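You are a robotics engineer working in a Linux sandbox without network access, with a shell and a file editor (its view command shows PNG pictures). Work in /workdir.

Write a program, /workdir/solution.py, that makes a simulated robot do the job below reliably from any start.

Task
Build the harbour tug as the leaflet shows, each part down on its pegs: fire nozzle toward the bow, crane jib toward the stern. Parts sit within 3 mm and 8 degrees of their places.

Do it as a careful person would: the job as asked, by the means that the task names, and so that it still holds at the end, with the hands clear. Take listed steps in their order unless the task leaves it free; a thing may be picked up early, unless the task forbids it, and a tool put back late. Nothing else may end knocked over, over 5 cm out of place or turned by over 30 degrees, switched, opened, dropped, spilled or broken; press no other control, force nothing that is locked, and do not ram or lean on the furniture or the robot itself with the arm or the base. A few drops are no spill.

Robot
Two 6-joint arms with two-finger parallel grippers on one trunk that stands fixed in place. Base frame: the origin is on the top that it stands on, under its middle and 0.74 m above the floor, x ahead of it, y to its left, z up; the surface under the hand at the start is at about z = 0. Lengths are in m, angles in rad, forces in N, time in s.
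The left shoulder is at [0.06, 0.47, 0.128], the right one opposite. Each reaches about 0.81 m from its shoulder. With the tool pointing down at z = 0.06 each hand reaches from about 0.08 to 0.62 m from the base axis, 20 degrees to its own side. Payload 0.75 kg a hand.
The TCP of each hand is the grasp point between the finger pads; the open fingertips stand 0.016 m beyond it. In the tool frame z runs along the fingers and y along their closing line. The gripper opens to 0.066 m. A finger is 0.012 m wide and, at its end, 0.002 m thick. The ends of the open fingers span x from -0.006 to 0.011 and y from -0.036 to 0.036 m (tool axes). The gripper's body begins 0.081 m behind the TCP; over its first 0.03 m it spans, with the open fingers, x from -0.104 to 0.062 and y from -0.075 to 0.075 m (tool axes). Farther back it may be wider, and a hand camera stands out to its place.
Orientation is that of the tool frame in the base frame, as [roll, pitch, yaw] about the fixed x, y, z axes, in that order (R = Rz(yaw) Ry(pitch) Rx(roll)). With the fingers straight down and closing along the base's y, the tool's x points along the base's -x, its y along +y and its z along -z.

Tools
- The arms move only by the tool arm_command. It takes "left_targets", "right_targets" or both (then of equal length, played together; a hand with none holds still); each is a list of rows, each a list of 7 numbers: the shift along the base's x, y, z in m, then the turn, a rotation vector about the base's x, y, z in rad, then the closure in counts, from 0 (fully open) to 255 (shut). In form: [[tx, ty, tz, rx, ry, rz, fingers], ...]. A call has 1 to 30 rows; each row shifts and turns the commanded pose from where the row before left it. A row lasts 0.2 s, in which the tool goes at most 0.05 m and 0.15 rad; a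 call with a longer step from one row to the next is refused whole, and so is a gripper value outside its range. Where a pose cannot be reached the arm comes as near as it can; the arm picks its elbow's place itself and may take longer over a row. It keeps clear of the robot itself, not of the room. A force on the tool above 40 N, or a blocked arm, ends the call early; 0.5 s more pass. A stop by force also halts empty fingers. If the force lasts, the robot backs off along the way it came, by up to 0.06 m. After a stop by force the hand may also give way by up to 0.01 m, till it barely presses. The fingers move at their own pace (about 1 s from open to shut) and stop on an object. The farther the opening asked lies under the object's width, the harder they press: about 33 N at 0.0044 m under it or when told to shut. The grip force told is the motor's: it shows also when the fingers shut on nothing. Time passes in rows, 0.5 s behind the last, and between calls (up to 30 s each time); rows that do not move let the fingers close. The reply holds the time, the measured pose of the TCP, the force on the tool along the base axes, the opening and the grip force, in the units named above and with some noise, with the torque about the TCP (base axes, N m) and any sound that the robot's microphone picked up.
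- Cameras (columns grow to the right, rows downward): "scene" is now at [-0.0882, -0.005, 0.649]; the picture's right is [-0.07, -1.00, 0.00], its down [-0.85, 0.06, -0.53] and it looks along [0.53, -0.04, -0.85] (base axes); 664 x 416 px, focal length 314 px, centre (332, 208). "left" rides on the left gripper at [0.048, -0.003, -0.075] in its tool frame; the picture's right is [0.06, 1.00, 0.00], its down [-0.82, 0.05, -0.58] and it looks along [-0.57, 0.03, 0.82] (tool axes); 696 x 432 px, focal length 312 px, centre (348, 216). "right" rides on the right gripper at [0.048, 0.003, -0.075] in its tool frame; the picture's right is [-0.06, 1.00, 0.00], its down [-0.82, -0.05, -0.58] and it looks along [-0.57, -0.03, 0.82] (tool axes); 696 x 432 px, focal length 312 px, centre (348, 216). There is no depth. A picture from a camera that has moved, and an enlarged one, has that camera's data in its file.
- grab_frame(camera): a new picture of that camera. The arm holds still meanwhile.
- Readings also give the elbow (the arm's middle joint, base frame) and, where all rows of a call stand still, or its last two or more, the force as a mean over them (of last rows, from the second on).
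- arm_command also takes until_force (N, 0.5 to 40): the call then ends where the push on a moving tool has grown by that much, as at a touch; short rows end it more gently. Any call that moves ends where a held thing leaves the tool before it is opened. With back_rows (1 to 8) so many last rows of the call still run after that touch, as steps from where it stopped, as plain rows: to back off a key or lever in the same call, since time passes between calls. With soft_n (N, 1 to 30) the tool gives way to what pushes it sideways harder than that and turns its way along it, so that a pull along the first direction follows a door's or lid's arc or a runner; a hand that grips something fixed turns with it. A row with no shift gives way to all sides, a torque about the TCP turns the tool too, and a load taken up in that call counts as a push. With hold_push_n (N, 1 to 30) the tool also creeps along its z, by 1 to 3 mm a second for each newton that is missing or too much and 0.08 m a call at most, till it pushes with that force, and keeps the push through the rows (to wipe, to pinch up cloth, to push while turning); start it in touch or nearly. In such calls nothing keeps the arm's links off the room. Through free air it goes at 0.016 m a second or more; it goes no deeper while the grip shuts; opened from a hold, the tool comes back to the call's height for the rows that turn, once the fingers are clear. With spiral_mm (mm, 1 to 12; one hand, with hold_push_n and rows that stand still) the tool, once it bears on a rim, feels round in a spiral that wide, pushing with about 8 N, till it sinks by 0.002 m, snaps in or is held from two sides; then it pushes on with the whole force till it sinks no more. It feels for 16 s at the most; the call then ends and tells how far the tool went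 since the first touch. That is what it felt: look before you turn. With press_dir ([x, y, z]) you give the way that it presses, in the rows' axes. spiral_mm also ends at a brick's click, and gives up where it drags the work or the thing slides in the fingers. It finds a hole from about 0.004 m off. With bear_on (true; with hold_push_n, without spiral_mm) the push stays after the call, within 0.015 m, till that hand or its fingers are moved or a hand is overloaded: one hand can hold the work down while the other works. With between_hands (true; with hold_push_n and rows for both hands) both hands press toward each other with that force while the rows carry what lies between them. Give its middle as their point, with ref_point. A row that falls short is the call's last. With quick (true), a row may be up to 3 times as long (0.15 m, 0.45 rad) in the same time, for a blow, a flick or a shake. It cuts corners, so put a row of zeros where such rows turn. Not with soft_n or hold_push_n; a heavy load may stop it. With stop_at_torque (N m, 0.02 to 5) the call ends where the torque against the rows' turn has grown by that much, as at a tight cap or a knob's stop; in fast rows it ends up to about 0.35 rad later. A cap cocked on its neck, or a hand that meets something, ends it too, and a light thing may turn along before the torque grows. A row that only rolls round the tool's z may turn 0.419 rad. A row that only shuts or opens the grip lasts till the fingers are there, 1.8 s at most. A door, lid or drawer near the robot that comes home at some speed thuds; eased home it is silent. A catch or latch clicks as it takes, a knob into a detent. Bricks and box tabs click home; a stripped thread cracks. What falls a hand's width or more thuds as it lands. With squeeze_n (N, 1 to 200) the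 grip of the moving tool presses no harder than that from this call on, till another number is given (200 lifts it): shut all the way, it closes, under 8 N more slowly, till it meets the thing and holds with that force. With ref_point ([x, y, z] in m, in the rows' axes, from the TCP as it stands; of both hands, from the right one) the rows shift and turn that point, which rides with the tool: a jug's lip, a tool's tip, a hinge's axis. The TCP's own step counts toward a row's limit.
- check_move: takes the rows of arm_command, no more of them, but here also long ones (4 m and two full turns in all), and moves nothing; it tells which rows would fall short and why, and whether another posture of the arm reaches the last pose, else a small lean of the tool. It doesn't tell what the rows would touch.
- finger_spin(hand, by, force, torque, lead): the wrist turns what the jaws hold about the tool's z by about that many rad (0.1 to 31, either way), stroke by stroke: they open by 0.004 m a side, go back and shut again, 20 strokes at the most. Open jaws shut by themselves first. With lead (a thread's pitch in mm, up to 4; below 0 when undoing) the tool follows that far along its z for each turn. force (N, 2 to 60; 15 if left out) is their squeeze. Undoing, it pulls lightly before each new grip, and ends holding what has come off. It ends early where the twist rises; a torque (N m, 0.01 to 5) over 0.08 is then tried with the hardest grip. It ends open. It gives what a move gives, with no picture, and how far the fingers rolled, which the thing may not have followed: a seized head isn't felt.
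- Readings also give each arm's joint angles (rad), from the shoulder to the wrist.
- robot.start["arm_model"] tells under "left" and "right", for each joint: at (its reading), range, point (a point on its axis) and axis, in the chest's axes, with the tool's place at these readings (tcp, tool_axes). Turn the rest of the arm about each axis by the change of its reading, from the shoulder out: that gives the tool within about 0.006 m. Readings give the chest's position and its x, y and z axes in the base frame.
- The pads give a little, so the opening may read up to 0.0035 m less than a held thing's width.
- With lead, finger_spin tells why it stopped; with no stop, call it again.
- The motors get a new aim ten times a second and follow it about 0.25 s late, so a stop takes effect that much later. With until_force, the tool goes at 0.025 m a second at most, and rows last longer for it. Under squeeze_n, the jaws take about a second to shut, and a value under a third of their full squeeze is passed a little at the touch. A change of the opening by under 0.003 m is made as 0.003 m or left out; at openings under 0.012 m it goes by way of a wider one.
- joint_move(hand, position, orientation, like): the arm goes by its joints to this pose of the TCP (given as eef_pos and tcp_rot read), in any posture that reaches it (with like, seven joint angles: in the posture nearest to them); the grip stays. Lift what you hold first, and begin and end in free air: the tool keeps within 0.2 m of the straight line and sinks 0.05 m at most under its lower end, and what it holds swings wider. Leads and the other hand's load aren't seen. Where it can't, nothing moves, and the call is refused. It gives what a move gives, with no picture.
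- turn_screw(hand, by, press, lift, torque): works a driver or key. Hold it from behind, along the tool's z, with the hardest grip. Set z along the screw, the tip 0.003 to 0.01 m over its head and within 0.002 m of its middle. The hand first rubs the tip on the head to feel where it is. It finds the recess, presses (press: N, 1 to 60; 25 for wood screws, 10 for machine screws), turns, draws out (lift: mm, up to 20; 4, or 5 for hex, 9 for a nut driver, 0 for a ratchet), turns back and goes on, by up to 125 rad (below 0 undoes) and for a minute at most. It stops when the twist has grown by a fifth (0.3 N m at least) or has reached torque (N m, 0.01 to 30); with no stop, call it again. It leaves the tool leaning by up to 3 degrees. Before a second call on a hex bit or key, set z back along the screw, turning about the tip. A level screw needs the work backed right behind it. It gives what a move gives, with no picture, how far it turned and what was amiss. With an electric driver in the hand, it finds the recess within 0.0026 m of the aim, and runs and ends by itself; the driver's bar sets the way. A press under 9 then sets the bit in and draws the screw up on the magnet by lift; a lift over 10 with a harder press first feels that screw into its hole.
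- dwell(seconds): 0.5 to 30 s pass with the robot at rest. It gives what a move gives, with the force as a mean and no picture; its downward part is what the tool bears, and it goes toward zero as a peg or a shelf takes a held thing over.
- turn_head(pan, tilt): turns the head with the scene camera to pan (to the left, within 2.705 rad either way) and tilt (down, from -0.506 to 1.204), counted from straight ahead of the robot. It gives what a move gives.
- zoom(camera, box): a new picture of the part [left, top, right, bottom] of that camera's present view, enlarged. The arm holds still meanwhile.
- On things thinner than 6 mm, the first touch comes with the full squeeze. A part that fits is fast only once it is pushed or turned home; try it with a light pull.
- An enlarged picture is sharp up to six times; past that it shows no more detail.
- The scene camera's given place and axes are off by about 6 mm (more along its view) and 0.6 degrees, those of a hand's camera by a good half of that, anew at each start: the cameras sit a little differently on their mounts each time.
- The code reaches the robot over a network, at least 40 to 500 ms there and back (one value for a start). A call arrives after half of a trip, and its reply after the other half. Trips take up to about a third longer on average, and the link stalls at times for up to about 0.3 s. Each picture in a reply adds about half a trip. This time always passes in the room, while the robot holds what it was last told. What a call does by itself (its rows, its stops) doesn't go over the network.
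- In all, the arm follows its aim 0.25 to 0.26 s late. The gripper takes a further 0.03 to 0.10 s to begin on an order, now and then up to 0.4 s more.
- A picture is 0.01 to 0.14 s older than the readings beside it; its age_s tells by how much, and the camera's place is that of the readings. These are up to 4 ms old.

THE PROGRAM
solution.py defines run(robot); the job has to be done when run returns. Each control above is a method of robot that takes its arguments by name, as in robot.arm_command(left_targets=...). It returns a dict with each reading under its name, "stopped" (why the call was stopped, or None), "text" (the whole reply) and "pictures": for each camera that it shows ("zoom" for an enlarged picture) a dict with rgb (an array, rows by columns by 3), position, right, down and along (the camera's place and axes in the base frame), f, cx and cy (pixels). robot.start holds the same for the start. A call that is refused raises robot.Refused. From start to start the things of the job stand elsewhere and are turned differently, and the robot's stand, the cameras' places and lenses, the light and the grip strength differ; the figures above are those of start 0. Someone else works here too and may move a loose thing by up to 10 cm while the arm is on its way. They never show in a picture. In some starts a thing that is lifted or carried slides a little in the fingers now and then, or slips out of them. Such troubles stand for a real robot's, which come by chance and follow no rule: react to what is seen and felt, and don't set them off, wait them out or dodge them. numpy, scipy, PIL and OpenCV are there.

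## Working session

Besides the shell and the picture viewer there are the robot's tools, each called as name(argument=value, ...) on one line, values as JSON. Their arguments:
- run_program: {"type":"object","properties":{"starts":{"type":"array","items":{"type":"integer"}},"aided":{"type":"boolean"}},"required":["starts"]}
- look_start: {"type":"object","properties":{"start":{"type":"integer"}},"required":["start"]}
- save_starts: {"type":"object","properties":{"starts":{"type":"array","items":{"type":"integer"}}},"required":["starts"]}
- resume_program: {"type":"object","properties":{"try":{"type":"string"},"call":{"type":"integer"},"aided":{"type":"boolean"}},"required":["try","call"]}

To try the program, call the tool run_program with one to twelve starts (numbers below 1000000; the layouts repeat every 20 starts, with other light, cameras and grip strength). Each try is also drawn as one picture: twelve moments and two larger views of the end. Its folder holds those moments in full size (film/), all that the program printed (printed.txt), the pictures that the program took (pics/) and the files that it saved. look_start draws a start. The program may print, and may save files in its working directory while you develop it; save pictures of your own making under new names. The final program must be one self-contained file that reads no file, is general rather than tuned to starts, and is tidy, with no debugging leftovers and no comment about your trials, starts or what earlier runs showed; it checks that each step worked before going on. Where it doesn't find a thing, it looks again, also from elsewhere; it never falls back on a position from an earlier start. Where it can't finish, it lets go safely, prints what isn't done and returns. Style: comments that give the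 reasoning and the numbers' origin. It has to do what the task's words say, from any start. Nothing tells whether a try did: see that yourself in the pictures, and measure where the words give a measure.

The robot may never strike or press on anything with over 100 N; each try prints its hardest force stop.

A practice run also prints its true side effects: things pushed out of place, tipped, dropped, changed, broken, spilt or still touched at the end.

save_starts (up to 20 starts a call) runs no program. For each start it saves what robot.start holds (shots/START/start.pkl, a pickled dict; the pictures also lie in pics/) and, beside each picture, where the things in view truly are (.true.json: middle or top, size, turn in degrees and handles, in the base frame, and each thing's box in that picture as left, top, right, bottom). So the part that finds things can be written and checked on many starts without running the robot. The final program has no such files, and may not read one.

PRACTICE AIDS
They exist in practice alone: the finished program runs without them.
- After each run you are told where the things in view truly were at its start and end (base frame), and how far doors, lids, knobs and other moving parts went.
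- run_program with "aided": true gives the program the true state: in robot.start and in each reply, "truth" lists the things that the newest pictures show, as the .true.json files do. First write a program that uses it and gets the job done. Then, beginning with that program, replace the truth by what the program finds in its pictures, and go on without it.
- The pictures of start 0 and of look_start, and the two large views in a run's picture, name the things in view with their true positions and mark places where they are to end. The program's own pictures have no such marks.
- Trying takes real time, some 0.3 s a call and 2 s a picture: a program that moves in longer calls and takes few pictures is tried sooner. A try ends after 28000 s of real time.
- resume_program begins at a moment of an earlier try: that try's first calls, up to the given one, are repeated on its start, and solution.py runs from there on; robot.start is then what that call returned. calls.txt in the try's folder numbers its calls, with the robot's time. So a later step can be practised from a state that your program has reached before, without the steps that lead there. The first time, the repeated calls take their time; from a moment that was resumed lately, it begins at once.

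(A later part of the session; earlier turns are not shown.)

View /tmp/a.png

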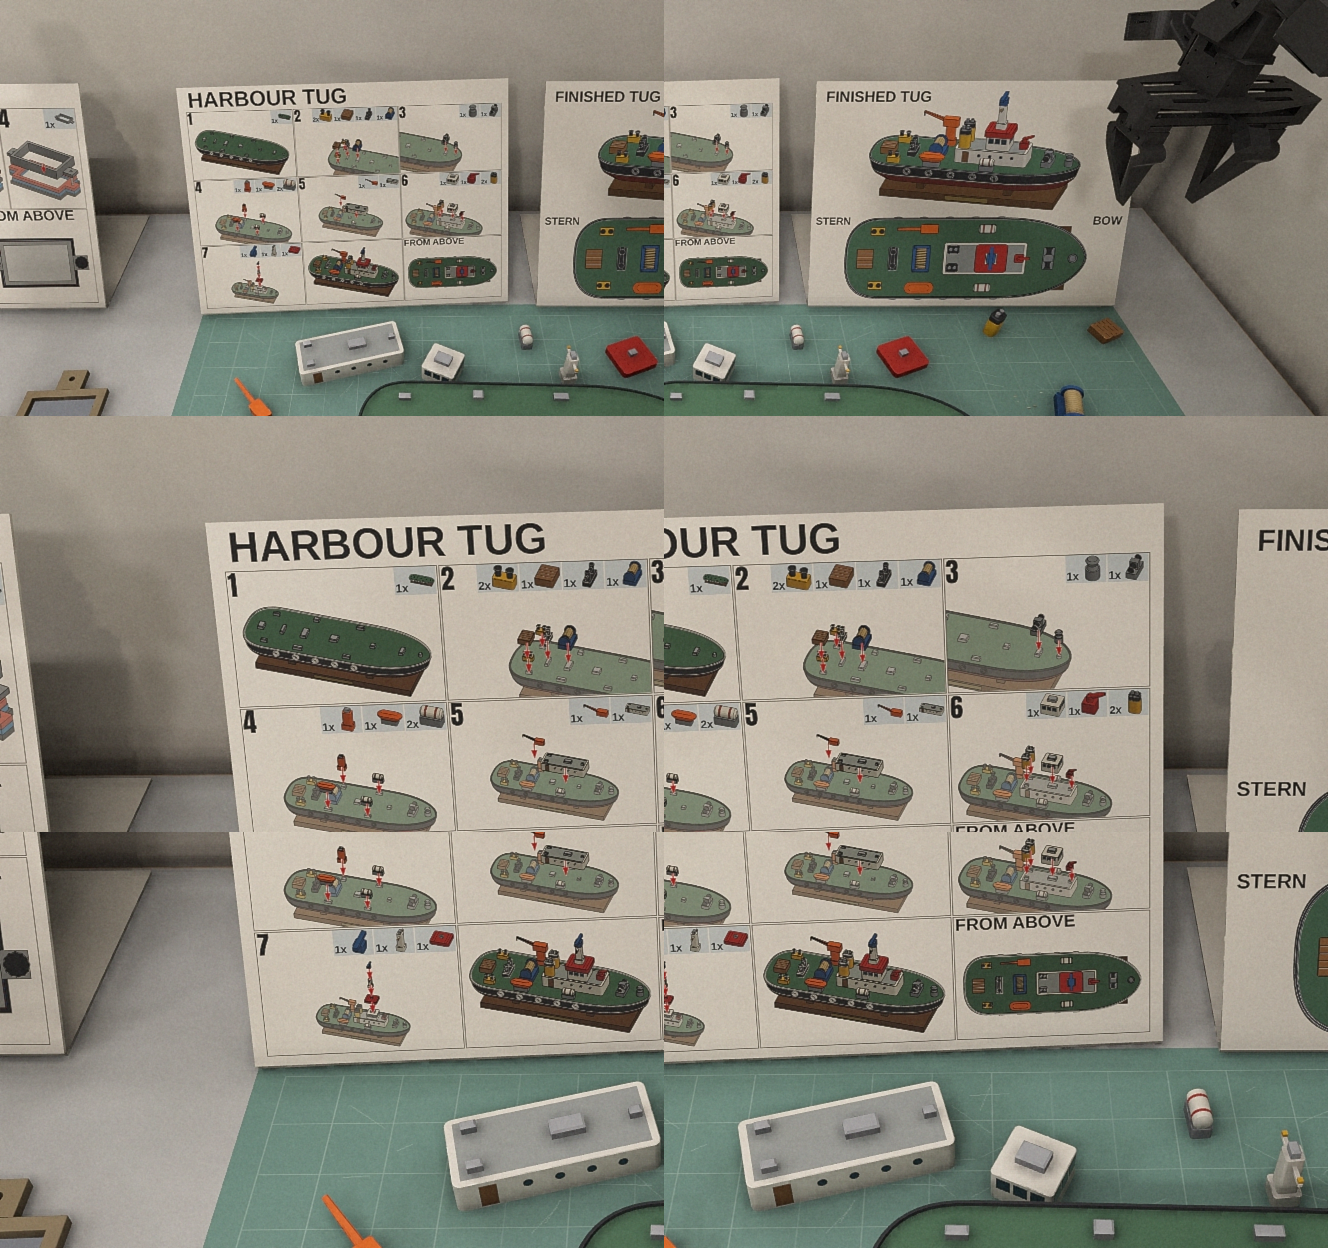

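```bash
cd /workdir; cat > solution.py <<'EOF'
import numpy as np, pickle, time, os
from PIL import Image
def run(robot):
    print(os.getcwd(), os.cpu_count(), os.getpid())
    t=time.time()
    def show(tag,r):
        nonlocal t
        print(tag,'dt %.2f'%(time.time()-t), 'pics',list(r.get('pictures',{}).keys()), [x['name'] for x in r.get('truth',[])]); t=time.time()
    r=robot.turn_head(pan=-0.2,tilt=0.75); show('head',r)
    r=robot.grab_frame(camera='scene'); show('grab',r)
    p=r['pictures']['scene']
    def proj(P):
        d=np.array(P)-p['position']; z=d@p['along']
        return p['cx']+p['f']*(d@p['right'])/z, p['cy']+p['f']*(d@p['down'])/z
    def zo(P,k=6):
        u,v=proj(P); w=664/k/2;h=416/k/2
        r=robot.zoom(camera='scene',box=[u-w,v-h,u+w,v+h]); show('zoom',r); print(r['text'])
        return r
    zo([0.53,-0.33,0.17]); zo([0.5,-0.33,0.06])
    zo([0.25,-0.02,0.07]);zo([0.25,-0.2,0.07])
    zo([0.40,-0.2,0.0])
    r=robot.turn_head(pan=0,tilt=1.2); show('head',r)
    r=robot.grab_frame(camera='scene'); show('grab',r)
    p=r['pictures']['scene']
    r=zo([0.06,0.23,0.0]); print(r['truth'])
    r=robot.arm_command(right_targets=[[-0.01,0.03,-0.012,0,0,0,0]]*10); show('arm',r); print(r['text'])
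    r=robot.arm_command(right_targets=[[0,0,0,0,0,0,0]]); show('arm',r); print(r['text'])
    r=robot.dwell(seconds=0.5); show('dwell',r); print(r['text'])
    r=robot.check_move(right_targets=[[0,0.5,0,0,0,0,0]]); show('check',r); print(r['text'],r.keys())
    r=robot.grab_frame(camera='right'); show('grab',r)
    r=robot.zoom(camera='right',box=[174,0,522,216]); show('zoom',r)
    r=robot.joint_move(hand='right',position=[0.25,-0.1,0.16],orientation=[3.1416,0,3.1416]); show('jm',r); print(r['text'])
    r=robot.grab_frame(camera='right'); show('grab',r)
EOF
```

```text
(no output)
```

run_program(starts=[6], aided=true)

```text
start 6: the program ran to its end; ended at 9 s after 18 calls; force stops 0; side effects: none; picture: runs/004_start6/film.png
truly, at the start (base frame, m): tug hull middle [0.249, -0.117, 0.037], turned -92.0 degrees; deckhouse middle [0.398, 0.092, 0.017], turned -76.0 degrees; towing winch middle [0.313, -0.441, 0.015], turned -110.0 degrees; towing post middle [0.174, 0.135, 0.014], turned -52.0 degrees; deck hatch middle [0.431, -0.543, 0.006], turned -158.0 degrees; anchor windlass middle [0.146, 0.045, 0.012], turned -18.0 degrees; capstan middle [0.289, -0.543, 0.011], turned -8.0 degrees; bollard middle [0.073, 0.05, 0.01], turned 176.0 degrees; bollard middle [0.115, -0.207, 0.01], turned 11.0 degrees; life raft middle [0.422, -0.135, 0.011], turned -177.0 degrees; life raft middle [0.242, 0.197, 0.011], turned 48.0 degrees; lifeboat middle [0.247, -0.506, 0.012], turned 76.0 degrees; crane post middle [0.107, -0.105, 0.022], turned 29.0 degrees; crane jib middle [0.332, 0.205, 0.012], turned -137.0 degrees; smoke stack middle [0.081, 0.345, 0.02], turned 48.0 degrees; smoke stack middle [0.436, -0.395, 0.02], turned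 126.0 degrees
truly, at the end (base frame, m): tug hull middle [0.249, -0.117, 0.037], turned -92.0 degrees; deckhouse middle [0.398, 0.092, 0.017], turned -76.0 degrees; towing winch middle [0.313, -0.441, 0.015], turned -110.0 degrees; towing post middle [0.174, 0.135, 0.014], turned -52.0 degrees; deck hatch middle [0.431, -0.543, 0.006], turned -158.0 degrees; anchor windlass middle [0.146, 0.045, 0.012], turned -18.0 degrees; capstan middle [0.289, -0.543, 0.011], turned -8.0 degrees; bollard middle [0.073, 0.05, 0.01], turned 176.0 degrees; bollard middle [0.115, -0.207, 0.01], turned 11.0 degrees; life raft middle [0.422, -0.135, 0.011], turned -177.0 degrees; life raft middle [0.242, 0.197, 0.011], turned 48.0 degrees; lifeboat middle [0.247, -0.506, 0.012], turned 76.0 degrees; crane post middle [0.107, -0.105, 0.022], turned 29.0 degrees; crane jib middle [0.332, 0.205, 0.012], turned -137.0 degrees; smoke stack middle [0.081, 0.345, 0.02], turned 48.0 degrees; smoke stack middle [0.436, -0.395, 0.02], turned 126.0 degrees
 -1.66]
right_moment: [-0.14, 0.17, 0.05]
right_opening: 0.0659
right_finger_force: 0.0
right_joint angles: [1.025, 0.145, 0.0, 1.555, -0.003, 1.464, 1.019]
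right_elbow: [0.113, -0.3829, 0.416]
chest position: [-0.0, -0.0001, 0.1279]
chest axes: [[1.0, 0.0, 0.0], [0.0, 1.0, 0.0], [0.0, 0.0, 1.0]]
head pan, tilt: [0.002, 1.201]
check dt 0.12 pics [] ['tug hull', 'deckhouse', 'towing winch', 'towing post', 'deck hatch', 'anchor windlass', 'capstan', 'bollard', 'bollard', 'life raft', 'life raft', 'lifeboat', 'crane post', 'crane jib', 'smoke stack', 'smoke stack']
right hand would fall short: row 1 (row 1: the arm is stretched; short by 0.331 m and 0.0 rad; no clear posture reaches the last pose from here) dict_keys(['stopped', 'text', 'right hand would fall short', 'truth', 'pictures'])
grab dt 0.53 pics ['right'] ['tug hull', 'deckhouse', 'towing winch', 'towing post', 'deck hatch', 'anchor windlass', 'capstan', 'bollard', 'bollard', 'life raft', 'life raft', 'lifeboat', 'crane post', 'crane jib', 'smoke stack', 'smoke stack']
zoom dt 0.40 pics ['zoom'] ['tug hull', 'deckhouse', 'towing winch', 'towing post', 'deck hatch', 'anchor windlass', 'capstan', 'bollard', 'bollard', 'life raft', 'life raft', 'lifeboat', 'crane post', 'crane jib', 'smoke stack', 'smoke stack']
jm dt 0.35 pics [] ['tug hull', 'deckhouse', 'towing winch', 'towing post', 'deck hatch', 'anchor windlass', 'capstan', 'bollard', 'bollard', 'life raft', 'life raft', 'lifeboat', 'crane post', 'crane jib', 'smoke stack', 'smoke stack']
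clock: 8.7
left_eef_pos: [0.3968, 0.4702, 0.2952]
left_tcp_rot: [3.14, -0.014, 3.138]
left_force: [0.4, 0.7, 0.5]
left_moment: [-0.03, 0.05, 0.0]
left_opening: 0.0659
left_finger_force: 0.0
left_joint angles: [0.0, -0.042, 0.0, 1.396, -0.002, 1.803, -0.003]
left_elbow: [0.1069, 0.47, 0.4301]
right_eef_pos: [0.2475, -0.1042, 0.1544]
right_tcp_rot: [-3.121, -0.009, -3.136]
right_force: [-3.4, -6.7, -0.9]
right_moment: [-0.22, 0.05, 0.02]
right_opening: 0.0659
right_finger_force: 0.1
right_joint angles: [1.098, 0.209, 0.0, 1.546, -0.002, 1.408, 1.093]
right_elbow: [0.1151, -0.3631, 0.4088]
chest position: [-0.0, -0.0001, 0.1279]
chest axes: [[1.0, 0.0, 0.0], [0.0, 1.0, 0.0], [0.0, 0.0, 1.0]]
head pan, tilt: [0.002, 1.201]
grab dt 0.48 pics ['right'] ['tug hull', 'deckhouse', 'towing winch', 'towing post', 'deck hatch', 'anchor windlass', 'capstan', 'bollard', 'bollard', 'life raft', 'life raft', 'lifeboat', 'crane post', 'crane jib', 'smoke stack', 'smoke stack']
```

```bash
cd /workdir; ls runs/004*/pics | grep png; cat runs/004*/printed.txt | grep -v '^left_\|^chest' | cut -c1-500; cat runs/004*/calls.txt
```

```text
000_left.png
000_right.png
000_scene.png
002_scene.png
003_zoom.png
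004_zoom.png
005_zoom.png
006_zoom.png
007_zoom.png
009_scene.png
010_zoom.png
015_right.png
016_zoom.png
019_right.png
/workdir/runs/004_start6 2 1078
head dt 0.41 pics [] ['tug hull', 'deckhouse', 'towing winch', 'towing post', 'deck hatch', 'anchor windlass', 'capstan', 'bollard', 'bollard', 'life raft', 'life raft', 'lifeboat', 'crane post', 'crane jib', 'smoke stack', 'smoke stack']
grab dt 0.51 pics ['scene'] ['tug hull', 'deckhouse', 'towing winch', 'towing post', 'deck hatch', 'anchor windlass', 'capstan', 'bollard', 'bollard', 'life raft', 'life raft', 'lifeboat', 'crane post', 'crane jib', 'smoke stack', 'fire nozzle']
zoom dt 0.36 pics ['zoom'] ['tug hull', 'deckhouse', 'towing winch', 'towing post', 'deck hatch', 'anchor windlass', 'capstan', 'bollard', 'bollard', 'life raft', 'life raft', 'lifeboat', 'crane post', 'crane jib', 'smoke stack', 'fire nozzle']
5.99 times; it has an f, cx and cy of its own
zoom dt 0.35 pics ['zoom'] ['tug hull', 'deckhouse', 'towing winch', 'towing post', 'deck hatch', 'anchor windlass', 'capstan', 'bollard', 'bollard', 'life raft', 'life raft', 'lifeboat', 'crane post', 'crane jib', 'smoke stack', 'fire nozzle']
6.00 times; it has an f, cx and cy of its own
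zoom dt 0.41 pics ['zoom'] ['tug hull', 'deckhouse', 'towing winch', 'towing post', 'deck hatch', 'anchor windlass', 'capstan', 'bollard', 'bollard', 'life raft', 'life raft', 'lifeboat', 'crane post', 'crane jib', 'smoke stack', 'fire nozzle']
6.00 times; it has an f, cx and cy of its own
zoom dt 0.36 pics ['zoom'] ['tug hull', 'deckhouse', 'towing winch', 'towing post', 'deck hatch', 'anchor windlass', 'capstan', 'bollard', 'bollard', 'life raft', 'life raft', 'lifeboat', 'crane post', 'crane jib', 'smoke stack', 'fire nozzle']
5.99 times; it has an f, cx and cy of its own
zoom dt 0.37 pics ['zoom'] ['tug hull', 'deckhouse', 'towing winch', 'towing post', 'deck hatch', 'anchor windlass', 'capstan', 'bollard', 'bollard', 'life raft', 'life raft', 'lifeboat', 'crane post', 'crane jib', 'smoke stack', 'fire nozzle']
5.99 times; it has an f, cx and cy of its own
head dt 0.45 pics [] ['tug hull', 'deckhouse', 'towing winch', 'towing post', 'deck hatch', 'anchor windlass', 'capstan', 'bollard', 'bollard', 'life raft', 'life raft', 'lifeboat', 'crane post', 'crane jib', 'smoke stack', 'fire nozzle']
grab dt 0.39 pics ['scene'] ['tug hull', 'deckhouse', 'towing winch', 'towing post', 'deck hatch', 'anchor windlass', 'capstan', 'bollard', 'bollard', 'life raft', 'life raft', 'lifeboat', 'crane post', 'crane jib', 'smoke stack', 'smoke stack']
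zoom dt 0.35 pics ['zoom'] ['tug hull', 'deckhouse', 'towing winch', 'towing post', 'deck hatch', 'anchor windlass', 'capstan', 'bollard', 'bollard', 'life raft', 'life raft', 'lifeboat', 'crane post', 'crane jib', 'smoke stack', 'smoke stack']
6.00 times; it has an f, cx and cy of its own
[{'name': 'tug hull', 'centre': [0.249, -0.117, 0.037], 'size': [0.38, 0.132, 0.073], 'yaw': -92.0, 'tilt': 0, 'foot_top_z': [0.0, 0.073]}, {'name': 'deckhouse', 'centre': [0.398, 0.092, 0.017], 'size': [0.13, 0.052, 0.033], 'yaw': -76.0, 'tilt': 0, 'foot_top_z': [0.0, 0.033]}, {'name': 'towing winch', 'centre': [0.313, -0.441, 0.015], 'size': [0.028, 0.044, 0.03], 'yaw': -110.0, 'tilt': 0, 'foot_top_z': [0.0, 0.03]}, {'name': 'towing post', 'centre': [0.174, 0.135, 0.014], 'size': [0.015, 0.038
arm dt 0.95 pics [] ['tug hull', 'deckhouse', 'towing winch', 'towing post', 'deck hatch', 'anchor windlass', 'capstan', 'bollard', 'bollard', 'life raft', 'life raft', 'lifeboat', 'crane post', 'crane jib', 'smoke stack', 'smoke stack']
clock: 5.8
right_eef_pos: [0.2653, -0.1337, 0.1778]
right_tcp_rot: [-3.119, -0.01, -3.138]
right_force: [-3.7, -5.3, -2.5]
right_moment: [-0.2, 0.16, 0.03]
right_opening: 0.0659
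right_finger_force: 0.1
right_joint angles: [1.025, 0.143, 0.0, 1.559, -0.003, 1.466, 1.019]
right_elbow: [0.1131, -0.383, 0.4171]
right joints allow a turn about the tool's z of: [1.92, -4.014]
head pan, tilt: [0.002, 1.201]
arm dt 0.29 pics [] ['tug hull', 'deckhouse', 'towing winch', 'towing post', 'deck hatch', 'anchor windlass', 'capstan', 'bollard', 'bollard', 'life raft', 'life raft', 'lifeboat', 'crane post', 'crane jib', 'smoke stack', 'smoke stack']
clock: 6.6
right_eef_pos: [0.2657, -0.1333, 0.1778]
right_tcp_rot: [-3.119, -0.009, -3.138]
right_force: [-4.1, -5.9, -1.0]
right_mean force: [-3.79, -5.77, -1.45]
right_moment: [-0.17, 0.15, 0.01]
right_opening: 0.0659
right_finger_force: 0.0
right_joint angles: [1.025, 0.145, 0.0, 1.557, -0.003, 1.464, 1.019]
right_elbow: [0.113, -0.3829, 0.416]
right joints allow a turn about the tool's z of: [1.92, -4.014]
head pan, tilt: [0.002, 1.201]
dwell dt 0.35 pics [] ['tug hull', 'deckhouse', 'towing winch', 'towing post', 'deck hatch', 'anchor windlass', 'capstan', 'bollard', 'bollard', 'life raft', 'life raft', 'lifeboat', 'crane post', 'crane jib', 'smoke stack', 'smoke stack']
clock: 7.6
right_eef_pos: [0.2658, -0.1331, 0.1779]
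right_tcp_rot: [-3.121, -0.009, -3.138]
right_force: [-3.8, -6.4, -1.5]
right_mean force: [-3.32, -6.01, -1.66]
right_moment: [-0.14, 0.17, 0.05]
right_opening: 0.0659
right_finger_force: 0.0
right_joint angles: [1.025, 0.145, 0.0, 1.555, -0.003, 1.464, 1.019]
right_elbow: [0.113, -0.3829, 0.416]
head pan, tilt: [0.002, 1.201]
check dt 0.12 pics [] ['tug hull', 'deckhouse', 'towing winch', 'towing post', 'deck hatch', 'anchor windlass', 'capstan', 'bollard', 'bollard', 'life raft', 'life raft', 'lifeboat', 'crane post', 'crane jib', 'smoke stack', 'smoke stack']
right hand would fall short: row 1 (row 1: the arm is stretched; short by 0.331 m and 0.0 rad; no clear posture reaches the last pose from here) dict_keys(['stopped', 'text', 'right hand would fall short', 'truth', 'pictures'])
grab dt 0.53 pics ['right'] ['tug hull', 'deckhouse', 'towing winch', 'towing post', 'deck hatch', 'anchor windlass', 'capstan', 'bollard', 'bollard', 'life raft', 'life raft', 'lifeboat', 'crane post', 'crane jib', 'smoke stack', 'smoke stack']
zoom dt 0.40 pics ['zoom'] ['tug hull', 'deckhouse', 'towing winch', 'towing post', 'deck hatch', 'anchor windlass', 'capstan', 'bollard', 'bollard', 'life raft', 'life raft', 'lifeboat', 'crane post', 'crane jib', 'smoke stack', 'smoke stack']
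jm dt 0.35 pics [] ['tug hull', 'deckhouse', 'towing winch', 'towing post', 'deck hatch', 'anchor windlass', 'capstan', 'bollard', 'bollard', 'life raft', 'life raft', 'lifeboat', 'crane post', 'crane jib', 'smoke stack', 'smoke stack']
clock: 8.7
right_eef_pos: [0.2475, -0.1042, 0.1544]
right_tcp_rot: [-3.121, -0.009, -3.136]
right_force: [-3.4, -6.7, -0.9]
right_moment: [-0.22, 0.05, 0.02]
right_opening: 0.0659
right_finger_force: 0.1
right_joint angles: [1.098, 0.209, 0.0, 1.546, -0.002, 1.408, 1.093]
right_elbow: [0.1151, -0.3631, 0.4088]
head pan, tilt: [0.002, 1.201]
grab dt 0.48 pics ['right'] ['tug hull', 'deckhouse', 'towing winch', 'towing post', 'deck hatch', 'anchor windlass', 'capstan', 'bollard', 'bollard', 'life raft', 'life raft', 'lifeboat', 'crane post', 'crane jib', 'smoke stack', 'smoke stack']
1 1.2 s turn_head
2 1.3 s grab_frame
3 1.4 s zoom
4 1.4 s zoom
5 1.5 s zoom
6 1.6 s zoom
7 1.7 s zoom
8 3.1 s turn_head
9 3.1 s grab_frame
10 3.2 s zoom
11 5.8 s arm_command
12 6.6 s arm_command
13 7.6 s dwell
14 7.7 s check_move
15 7.7 s grab_frame
16 7.8 s zoom
17 8.7 s joint_move
18 8.7 s grab_frame
```

```bash
cd /workdir; mkdir -p tools; cat > tools/mont.py <<'EOF'
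import sys
from PIL import Image, ImageDraw
# usage: mont.py out cols scale files...
out=sys.argv[1]; cols=int(sys.argv[2]); sc=float(sys.argv[3]); fs=sys.argv[4:]
ims=[Image.open(f).convert('RGB') for f in fs]
ims=[i.resize((int(i.width*sc),int(i.height*sc)),Image.LANCZOS) for i in ims]
w=max(i.width for i in ims); h=max(i.height for i in ims)
W=Image.new('RGB',(w*cols,h*((len(ims)+cols-1)//cols)))
for k,i in enumerate(ims):
    W.paste(i,((k%cols)*w,(k//cols)*h)); ImageDraw.Draw(W).text(((k%cols)*w+3,(k//cols)*h+3),fs[k].split('/')[-1][:-4],fill=(255,255,0))
W.save(out)
EOF
P=runs/004_start6/pics; python3 tools/mont.py /tmp/a.png 2 1 $P/003_zoom.png $P/004_zoom.png $P/005_zoom.png $P/006_zoom.png $P/015_right.png $P/016_zoom.png $P/019_right.png $P/010_zoom.png
```

```text
(no output)
```

View /tmp/a.png

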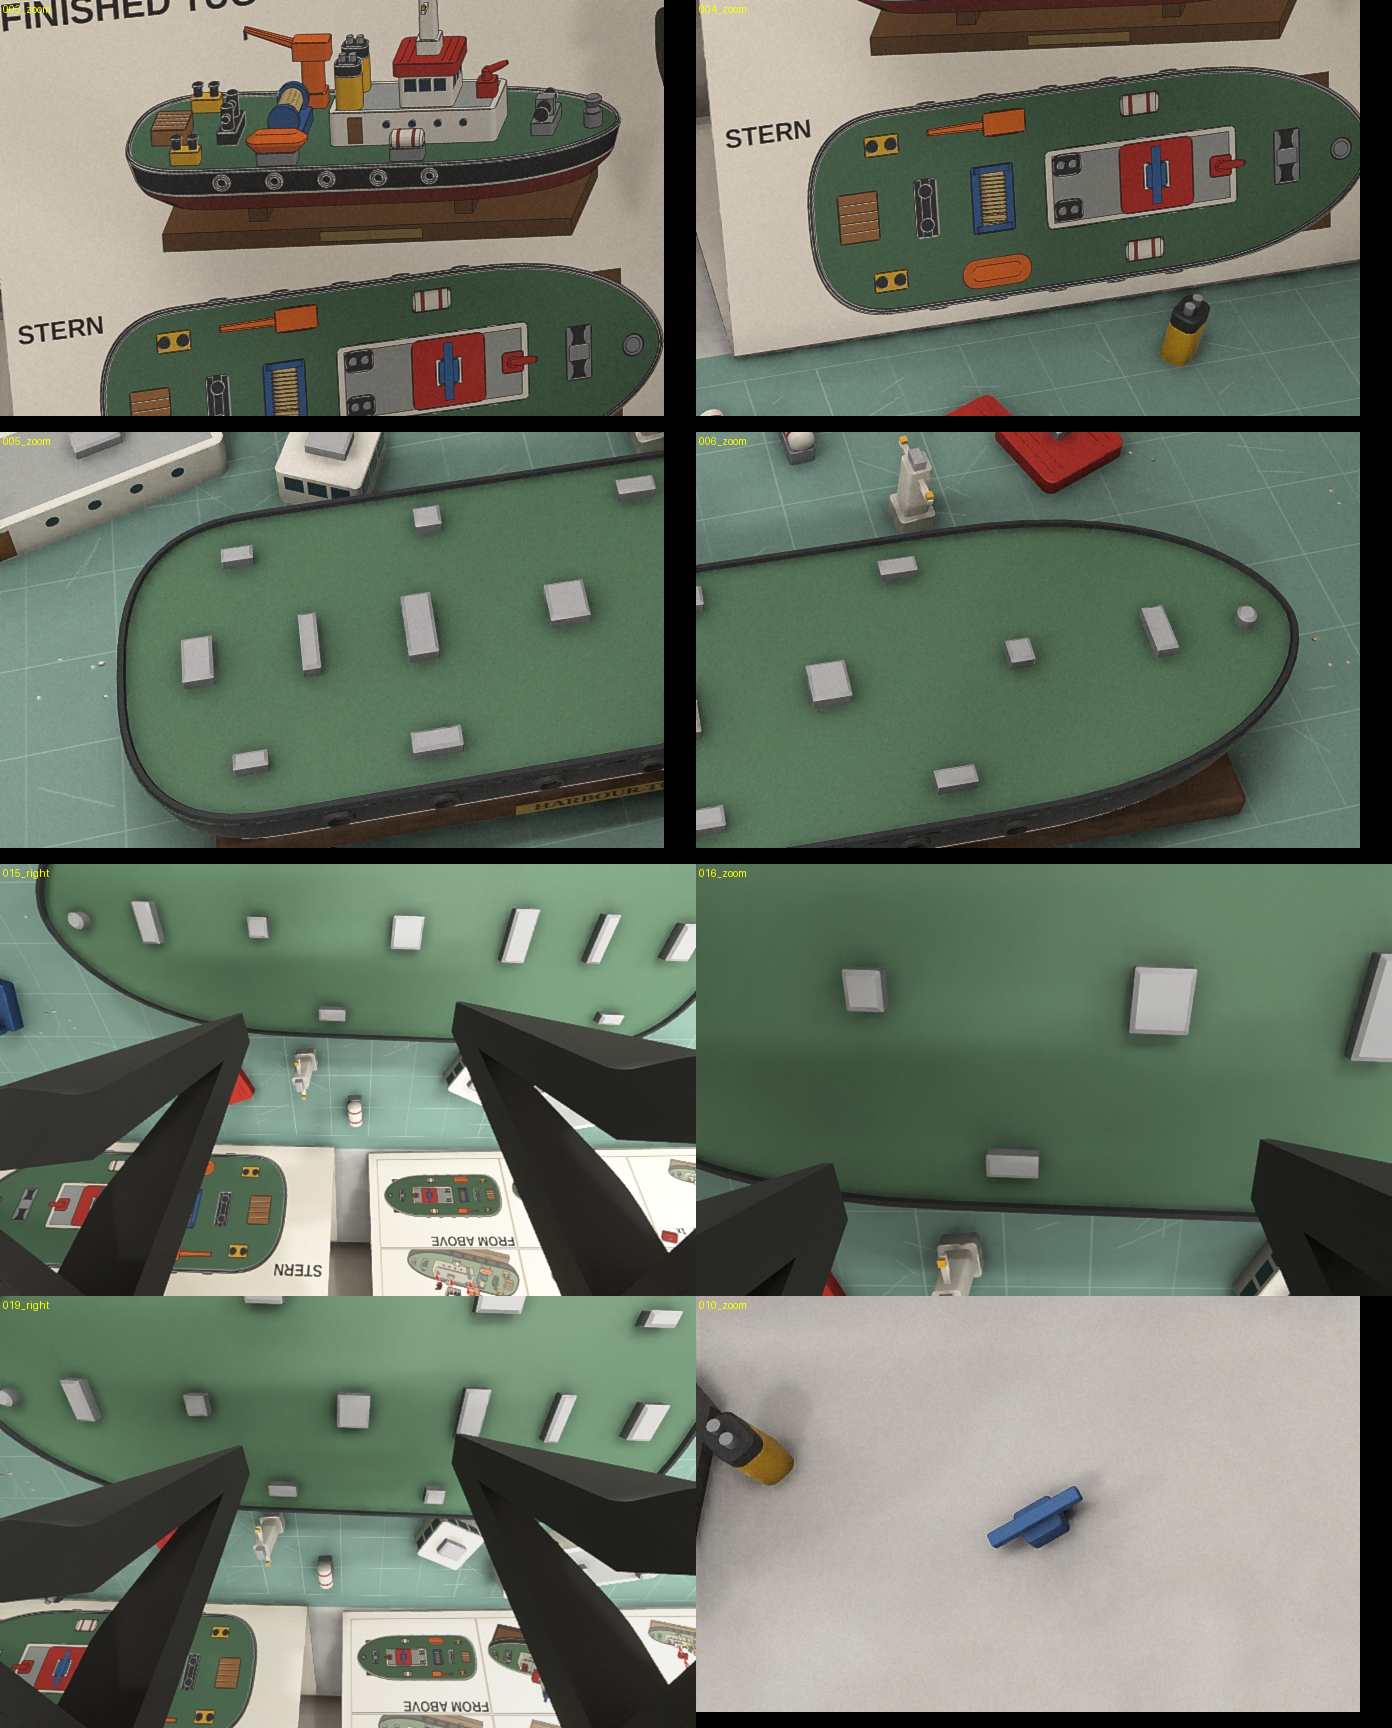

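```bash
cd /workdir; mkdir -p dev; cat > dev/base.py <<'EOF'
import numpy as np, pickle, json, time
from scipy.spatial.transform import Rotation as Rot
def Rz(a): return Rot.from_euler('z',a).as_matrix()
DOWN=np.diag([-1.,1,-1])
def proj(p,P):
    d=np.atleast_2d(P)-p['position']; z=d@p['along']
    return np.stack([p['cx']+p['f']*(d@p['right'])/z, p['cy']+p['f']*(d@p['down'])/z],-1)
def ground(p,u,v,z=0):
    d=p['along']+p['right']*(u-p['cx'])/p['f']+p['down']*(v-p['cy'])/p['f']
    return p['position']+d*(z-p['position'][2])/d[2]
class Rec:
    """records every call"""
    def __init__(s,robot):
        s.r=robot; s.log=[]; s.n=0; s.start=robot.start; s.Refused=robot.Refused; s.tag=None
        s.log.append(dict(n=0,name='start',kw={},res=s.strip(robot.start)))
    def strip(s,r):
        o={k:v for k,v in r.items() if k!='pictures'}
        o['pictures']={c:{k:v for k,v in p.items() if k!='rgb'} for c,p in r.get('pictures',{}).items()}
        return o
    def __getattr__(s,name):
        f=getattr(s.r,name)
        def g(**kw):
            s.n+=1
            try: r=f(**kw)
            except s.Refused as e:
                s.log.append(dict(n=s.n,name=name,kw=kw,res=None,err=str(e),tag=s.tag)); raise
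            s.log.append(dict(n=s.n,name=name,kw=kw,res=s.strip(r),tag=s.tag)); return r
        return g
    def save(s): pickle.dump(s.log,open('log.pkl','wb'))
def zoom_at(robot,cam,p,P,k):
    h,w=p['rgb'].shape[:2]; u,v=proj(p,P)[0]; a,b=w/k/2,h/k/2
    u=np.clip(u,a,w-a); v=np.clip(v,b,h-b)
    return robot.zoom(camera=cam,box=[float(u-a),float(v-b),float(u+a),float(v+b)])
def jm(robot,hand,P,R,like=None):
    kw={} if like is None else dict(like=like)
    return robot.joint_move(hand=hand,position=[float(x) for x in P],orientation=[float(x) for x in Rot.from_matrix(R).as_euler('xyz')],**kw)
EOF
python3 - <<'EOF'
import sys; sys.path.insert(0,'/workdir/dev')
from base import *
p=pickle.load(open('/workdir/shots/6/start.pkl','rb'))['pictures']['scene']
for n,u,v in [('wheelhouse',1006-664,195),('mast',1059-664,197),('roof',1086-664,192),('radar',897-664,314),('nozzle',1139-664,304)]:
    print(n,ground(p,u,v,0.012).round(3))
EOF
cat > solution.py <<'EOF'
import sys; sys.path.insert(0,'/workdir/dev')
from base import *
def run(robot0):
    robot=Rec(robot0)
    try: go(robot)
    finally: robot.save()
def go(robot):
    T=[(t['name'],np.array(t['centre'])) for t in robot.start['truth'][1:]]
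    p=robot.start['pictures']['scene']
    for n,u,v in [('wheelhouse',1006-664,195),('mast',1059-664,197),('roof',1086-664,192),('radar',897-664,314),('nozzle',1139-664,304)]:
        T.append((n,ground(p,u,v,0.012)))
    home={'left':[0.3,0.47,0.3],'right':[0.3,-0.47,0.3]}
    for hand in ['left','right']:
        sy=0.47 if hand=='left' else -0.47
        for n,c in T:
            if (c[1]>0.0)!=(hand=='left'): continue
            a0=np.arctan2(c[1]-sy,c[0]-0.06)
            for da,d in [(0,0.0),(0,0.12),(1.3,0.10),(-1.3,0.10),(2.6,0.06),(-2.6,0.06)]:
                a=a0+da
                P=np.array([c[0]-d*np.cos(a),c[1]-d*np.sin(a),0.115])
                if P[0]>0.44: continue
                like=[(np.arctan2(P[1]-sy,P[0]-0.06))*(-1 if hand=='left' else 1),0.2,0,1.5,0,1.4,0]
                robot.tag=(n,da,d)
                try: jm(robot,hand,P,Rz(a)@DOWN,like)
                except robot.Refused as e: continue
                r=robot.grab_frame(camera=hand)
                zoom_at(robot,hand,r['pictures'][hand],c,2.5 if n=='deckhouse' else 4)
        jm(robot,hand,home[hand],DOWN)
EOF
```

```text
wheelhouse [ 0.381 -0.032  0.012]
mast [ 0.373 -0.186  0.012]
roof [ 0.391 -0.268  0.012]
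radar [0.051 0.222 0.012]
nozzle [ 0.07  -0.329  0.012]
```

run_program(starts=[6], aided=true)

```text
start 6: the program ran to its end; ended at 305 s after 318 calls; force stops 0; side effects: none; picture: runs/005_start6/film.png
truly, at the start (base frame, m): tug hull middle [0.249, -0.117, 0.037], turned -92.0 degrees; deckhouse middle [0.398, 0.092, 0.017], turned -76.0 degrees; towing winch middle [0.313, -0.441, 0.015], turned -110.0 degrees; towing post middle [0.174, 0.135, 0.014], turned -52.0 degrees; deck hatch middle [0.431, -0.543, 0.006], turned -158.0 degrees; anchor windlass middle [0.146, 0.045, 0.012], turned -18.0 degrees; capstan middle [0.289, -0.543, 0.011], turned -8.0 degrees; bollard middle [0.073, 0.05, 0.01], turned 176.0 degrees; bollard middle [0.115, -0.207, 0.01], turned 11.0 degrees; life raft middle [0.422, -0.135, 0.011], turned -177.0 degrees; life raft middle [0.242, 0.197, 0.011], turned 48.0 degrees; lifeboat middle [0.247, -0.506, 0.012], turned 76.0 degrees; crane post middle [0.107, -0.105, 0.022], turned 29.0 degrees; crane jib middle [0.332, 0.205, 0.012], turned -137.0 degrees; smoke stack middle [0.081, 0.345, 0.02], turned 48.0 degrees; smoke stack middle [0.436, -0.395, 0.02], turned 126.0 degrees
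truly, at the end (base frame, m): tug hull middle [0.249, -0.117, 0.037], turned -92.0 degrees; deckhouse middle [0.398, 0.092, 0.017], turned -76.0 degrees; towing winch middle [0.313, -0.441, 0.015], turned -110.0 degrees; towing post middle [0.174, 0.135, 0.014], turned -52.0 degrees; deck hatch middle [0.431, -0.543, 0.006], turned -158.0 degrees; anchor windlass middle [0.146, 0.045, 0.012], turned -18.0 degrees; capstan middle [0.289, -0.543, 0.011], turned -8.0 degrees; bollard middle [0.073, 0.05, 0.01], turned 176.0 degrees; bollard middle [0.115, -0.207, 0.01], turned 11.0 degrees; life raft middle [0.422, -0.135, 0.011], turned -177.0 degrees; life raft middle [0.242, 0.197, 0.011], turned 48.0 degrees; lifeboat middle [0.247, -0.506, 0.012], turned 76.0 degrees; crane post middle [0.107, -0.105, 0.022], turned 29.0 degrees; crane jib middle [0.332, 0.205, 0.012], turned -137.0 degrees; smoke stack middle [0.081, 0.345, 0.02], turned 48.0 degrees; smoke stack middle [0.436, -0.395, 0.02], turned 126.0 degrees
```

```bash
cd /workdir; cat > /tmp/v.py <<'EOF'
import pickle,collections,glob,os
from PIL import Image, ImageDraw
L=pickle.load(open('runs/005_start6/log.pkl','rb'))
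by=collections.defaultdict(list)
files=sorted(glob.glob('runs/005_start6/pics/*_zoom.png'))
Z=[e for e in L if e['name']=='zoom']
print(len(files),len(Z))
for e,f in zip(Z,files): by[e['tag'][0]].append(f)
pickle.dump(dict(by),open('/tmp/by.pkl','wb'))
print({k:len(v) for k,v in by.items()})
print(collections.Counter(e.get('err','')[:80] for e in L if e['res'] is None))
names=list(by)
for g in range(0,len(names),5):
    W=Image.new('RGB',(348*6,300*5))
    for i,n in enumerate(names[g:g+5]):
        for j,f in enumerate(by[n][:6]):
            im=Image.open(f)
            im=im.resize((348,216),Image.LANCZOS) if n=='deckhouse' else im.crop((174,66,522,366))
            W.paste(im,(j*348,i*300))
    W.save(f'/tmp/p{g//5}.png')
EOF
python3 /tmp/v.py
```

```text
103 103
{'deckhouse': 4, 'towing post': 6, 'anchor windlass': 6, 'bollard': 10, 'life raft': 10, 'crane jib': 6, 'smoke stack': 9, 'radar': 6, 'towing winch': 6, 'deck hatch': 4, 'capstan': 6, 'lifeboat': 5, 'crane post': 6, 'wheelhouse': 3, 'mast': 6, 'roof': 5, 'nozzle': 5}
Counter({'it found no way there; nothing moved': 7})
```

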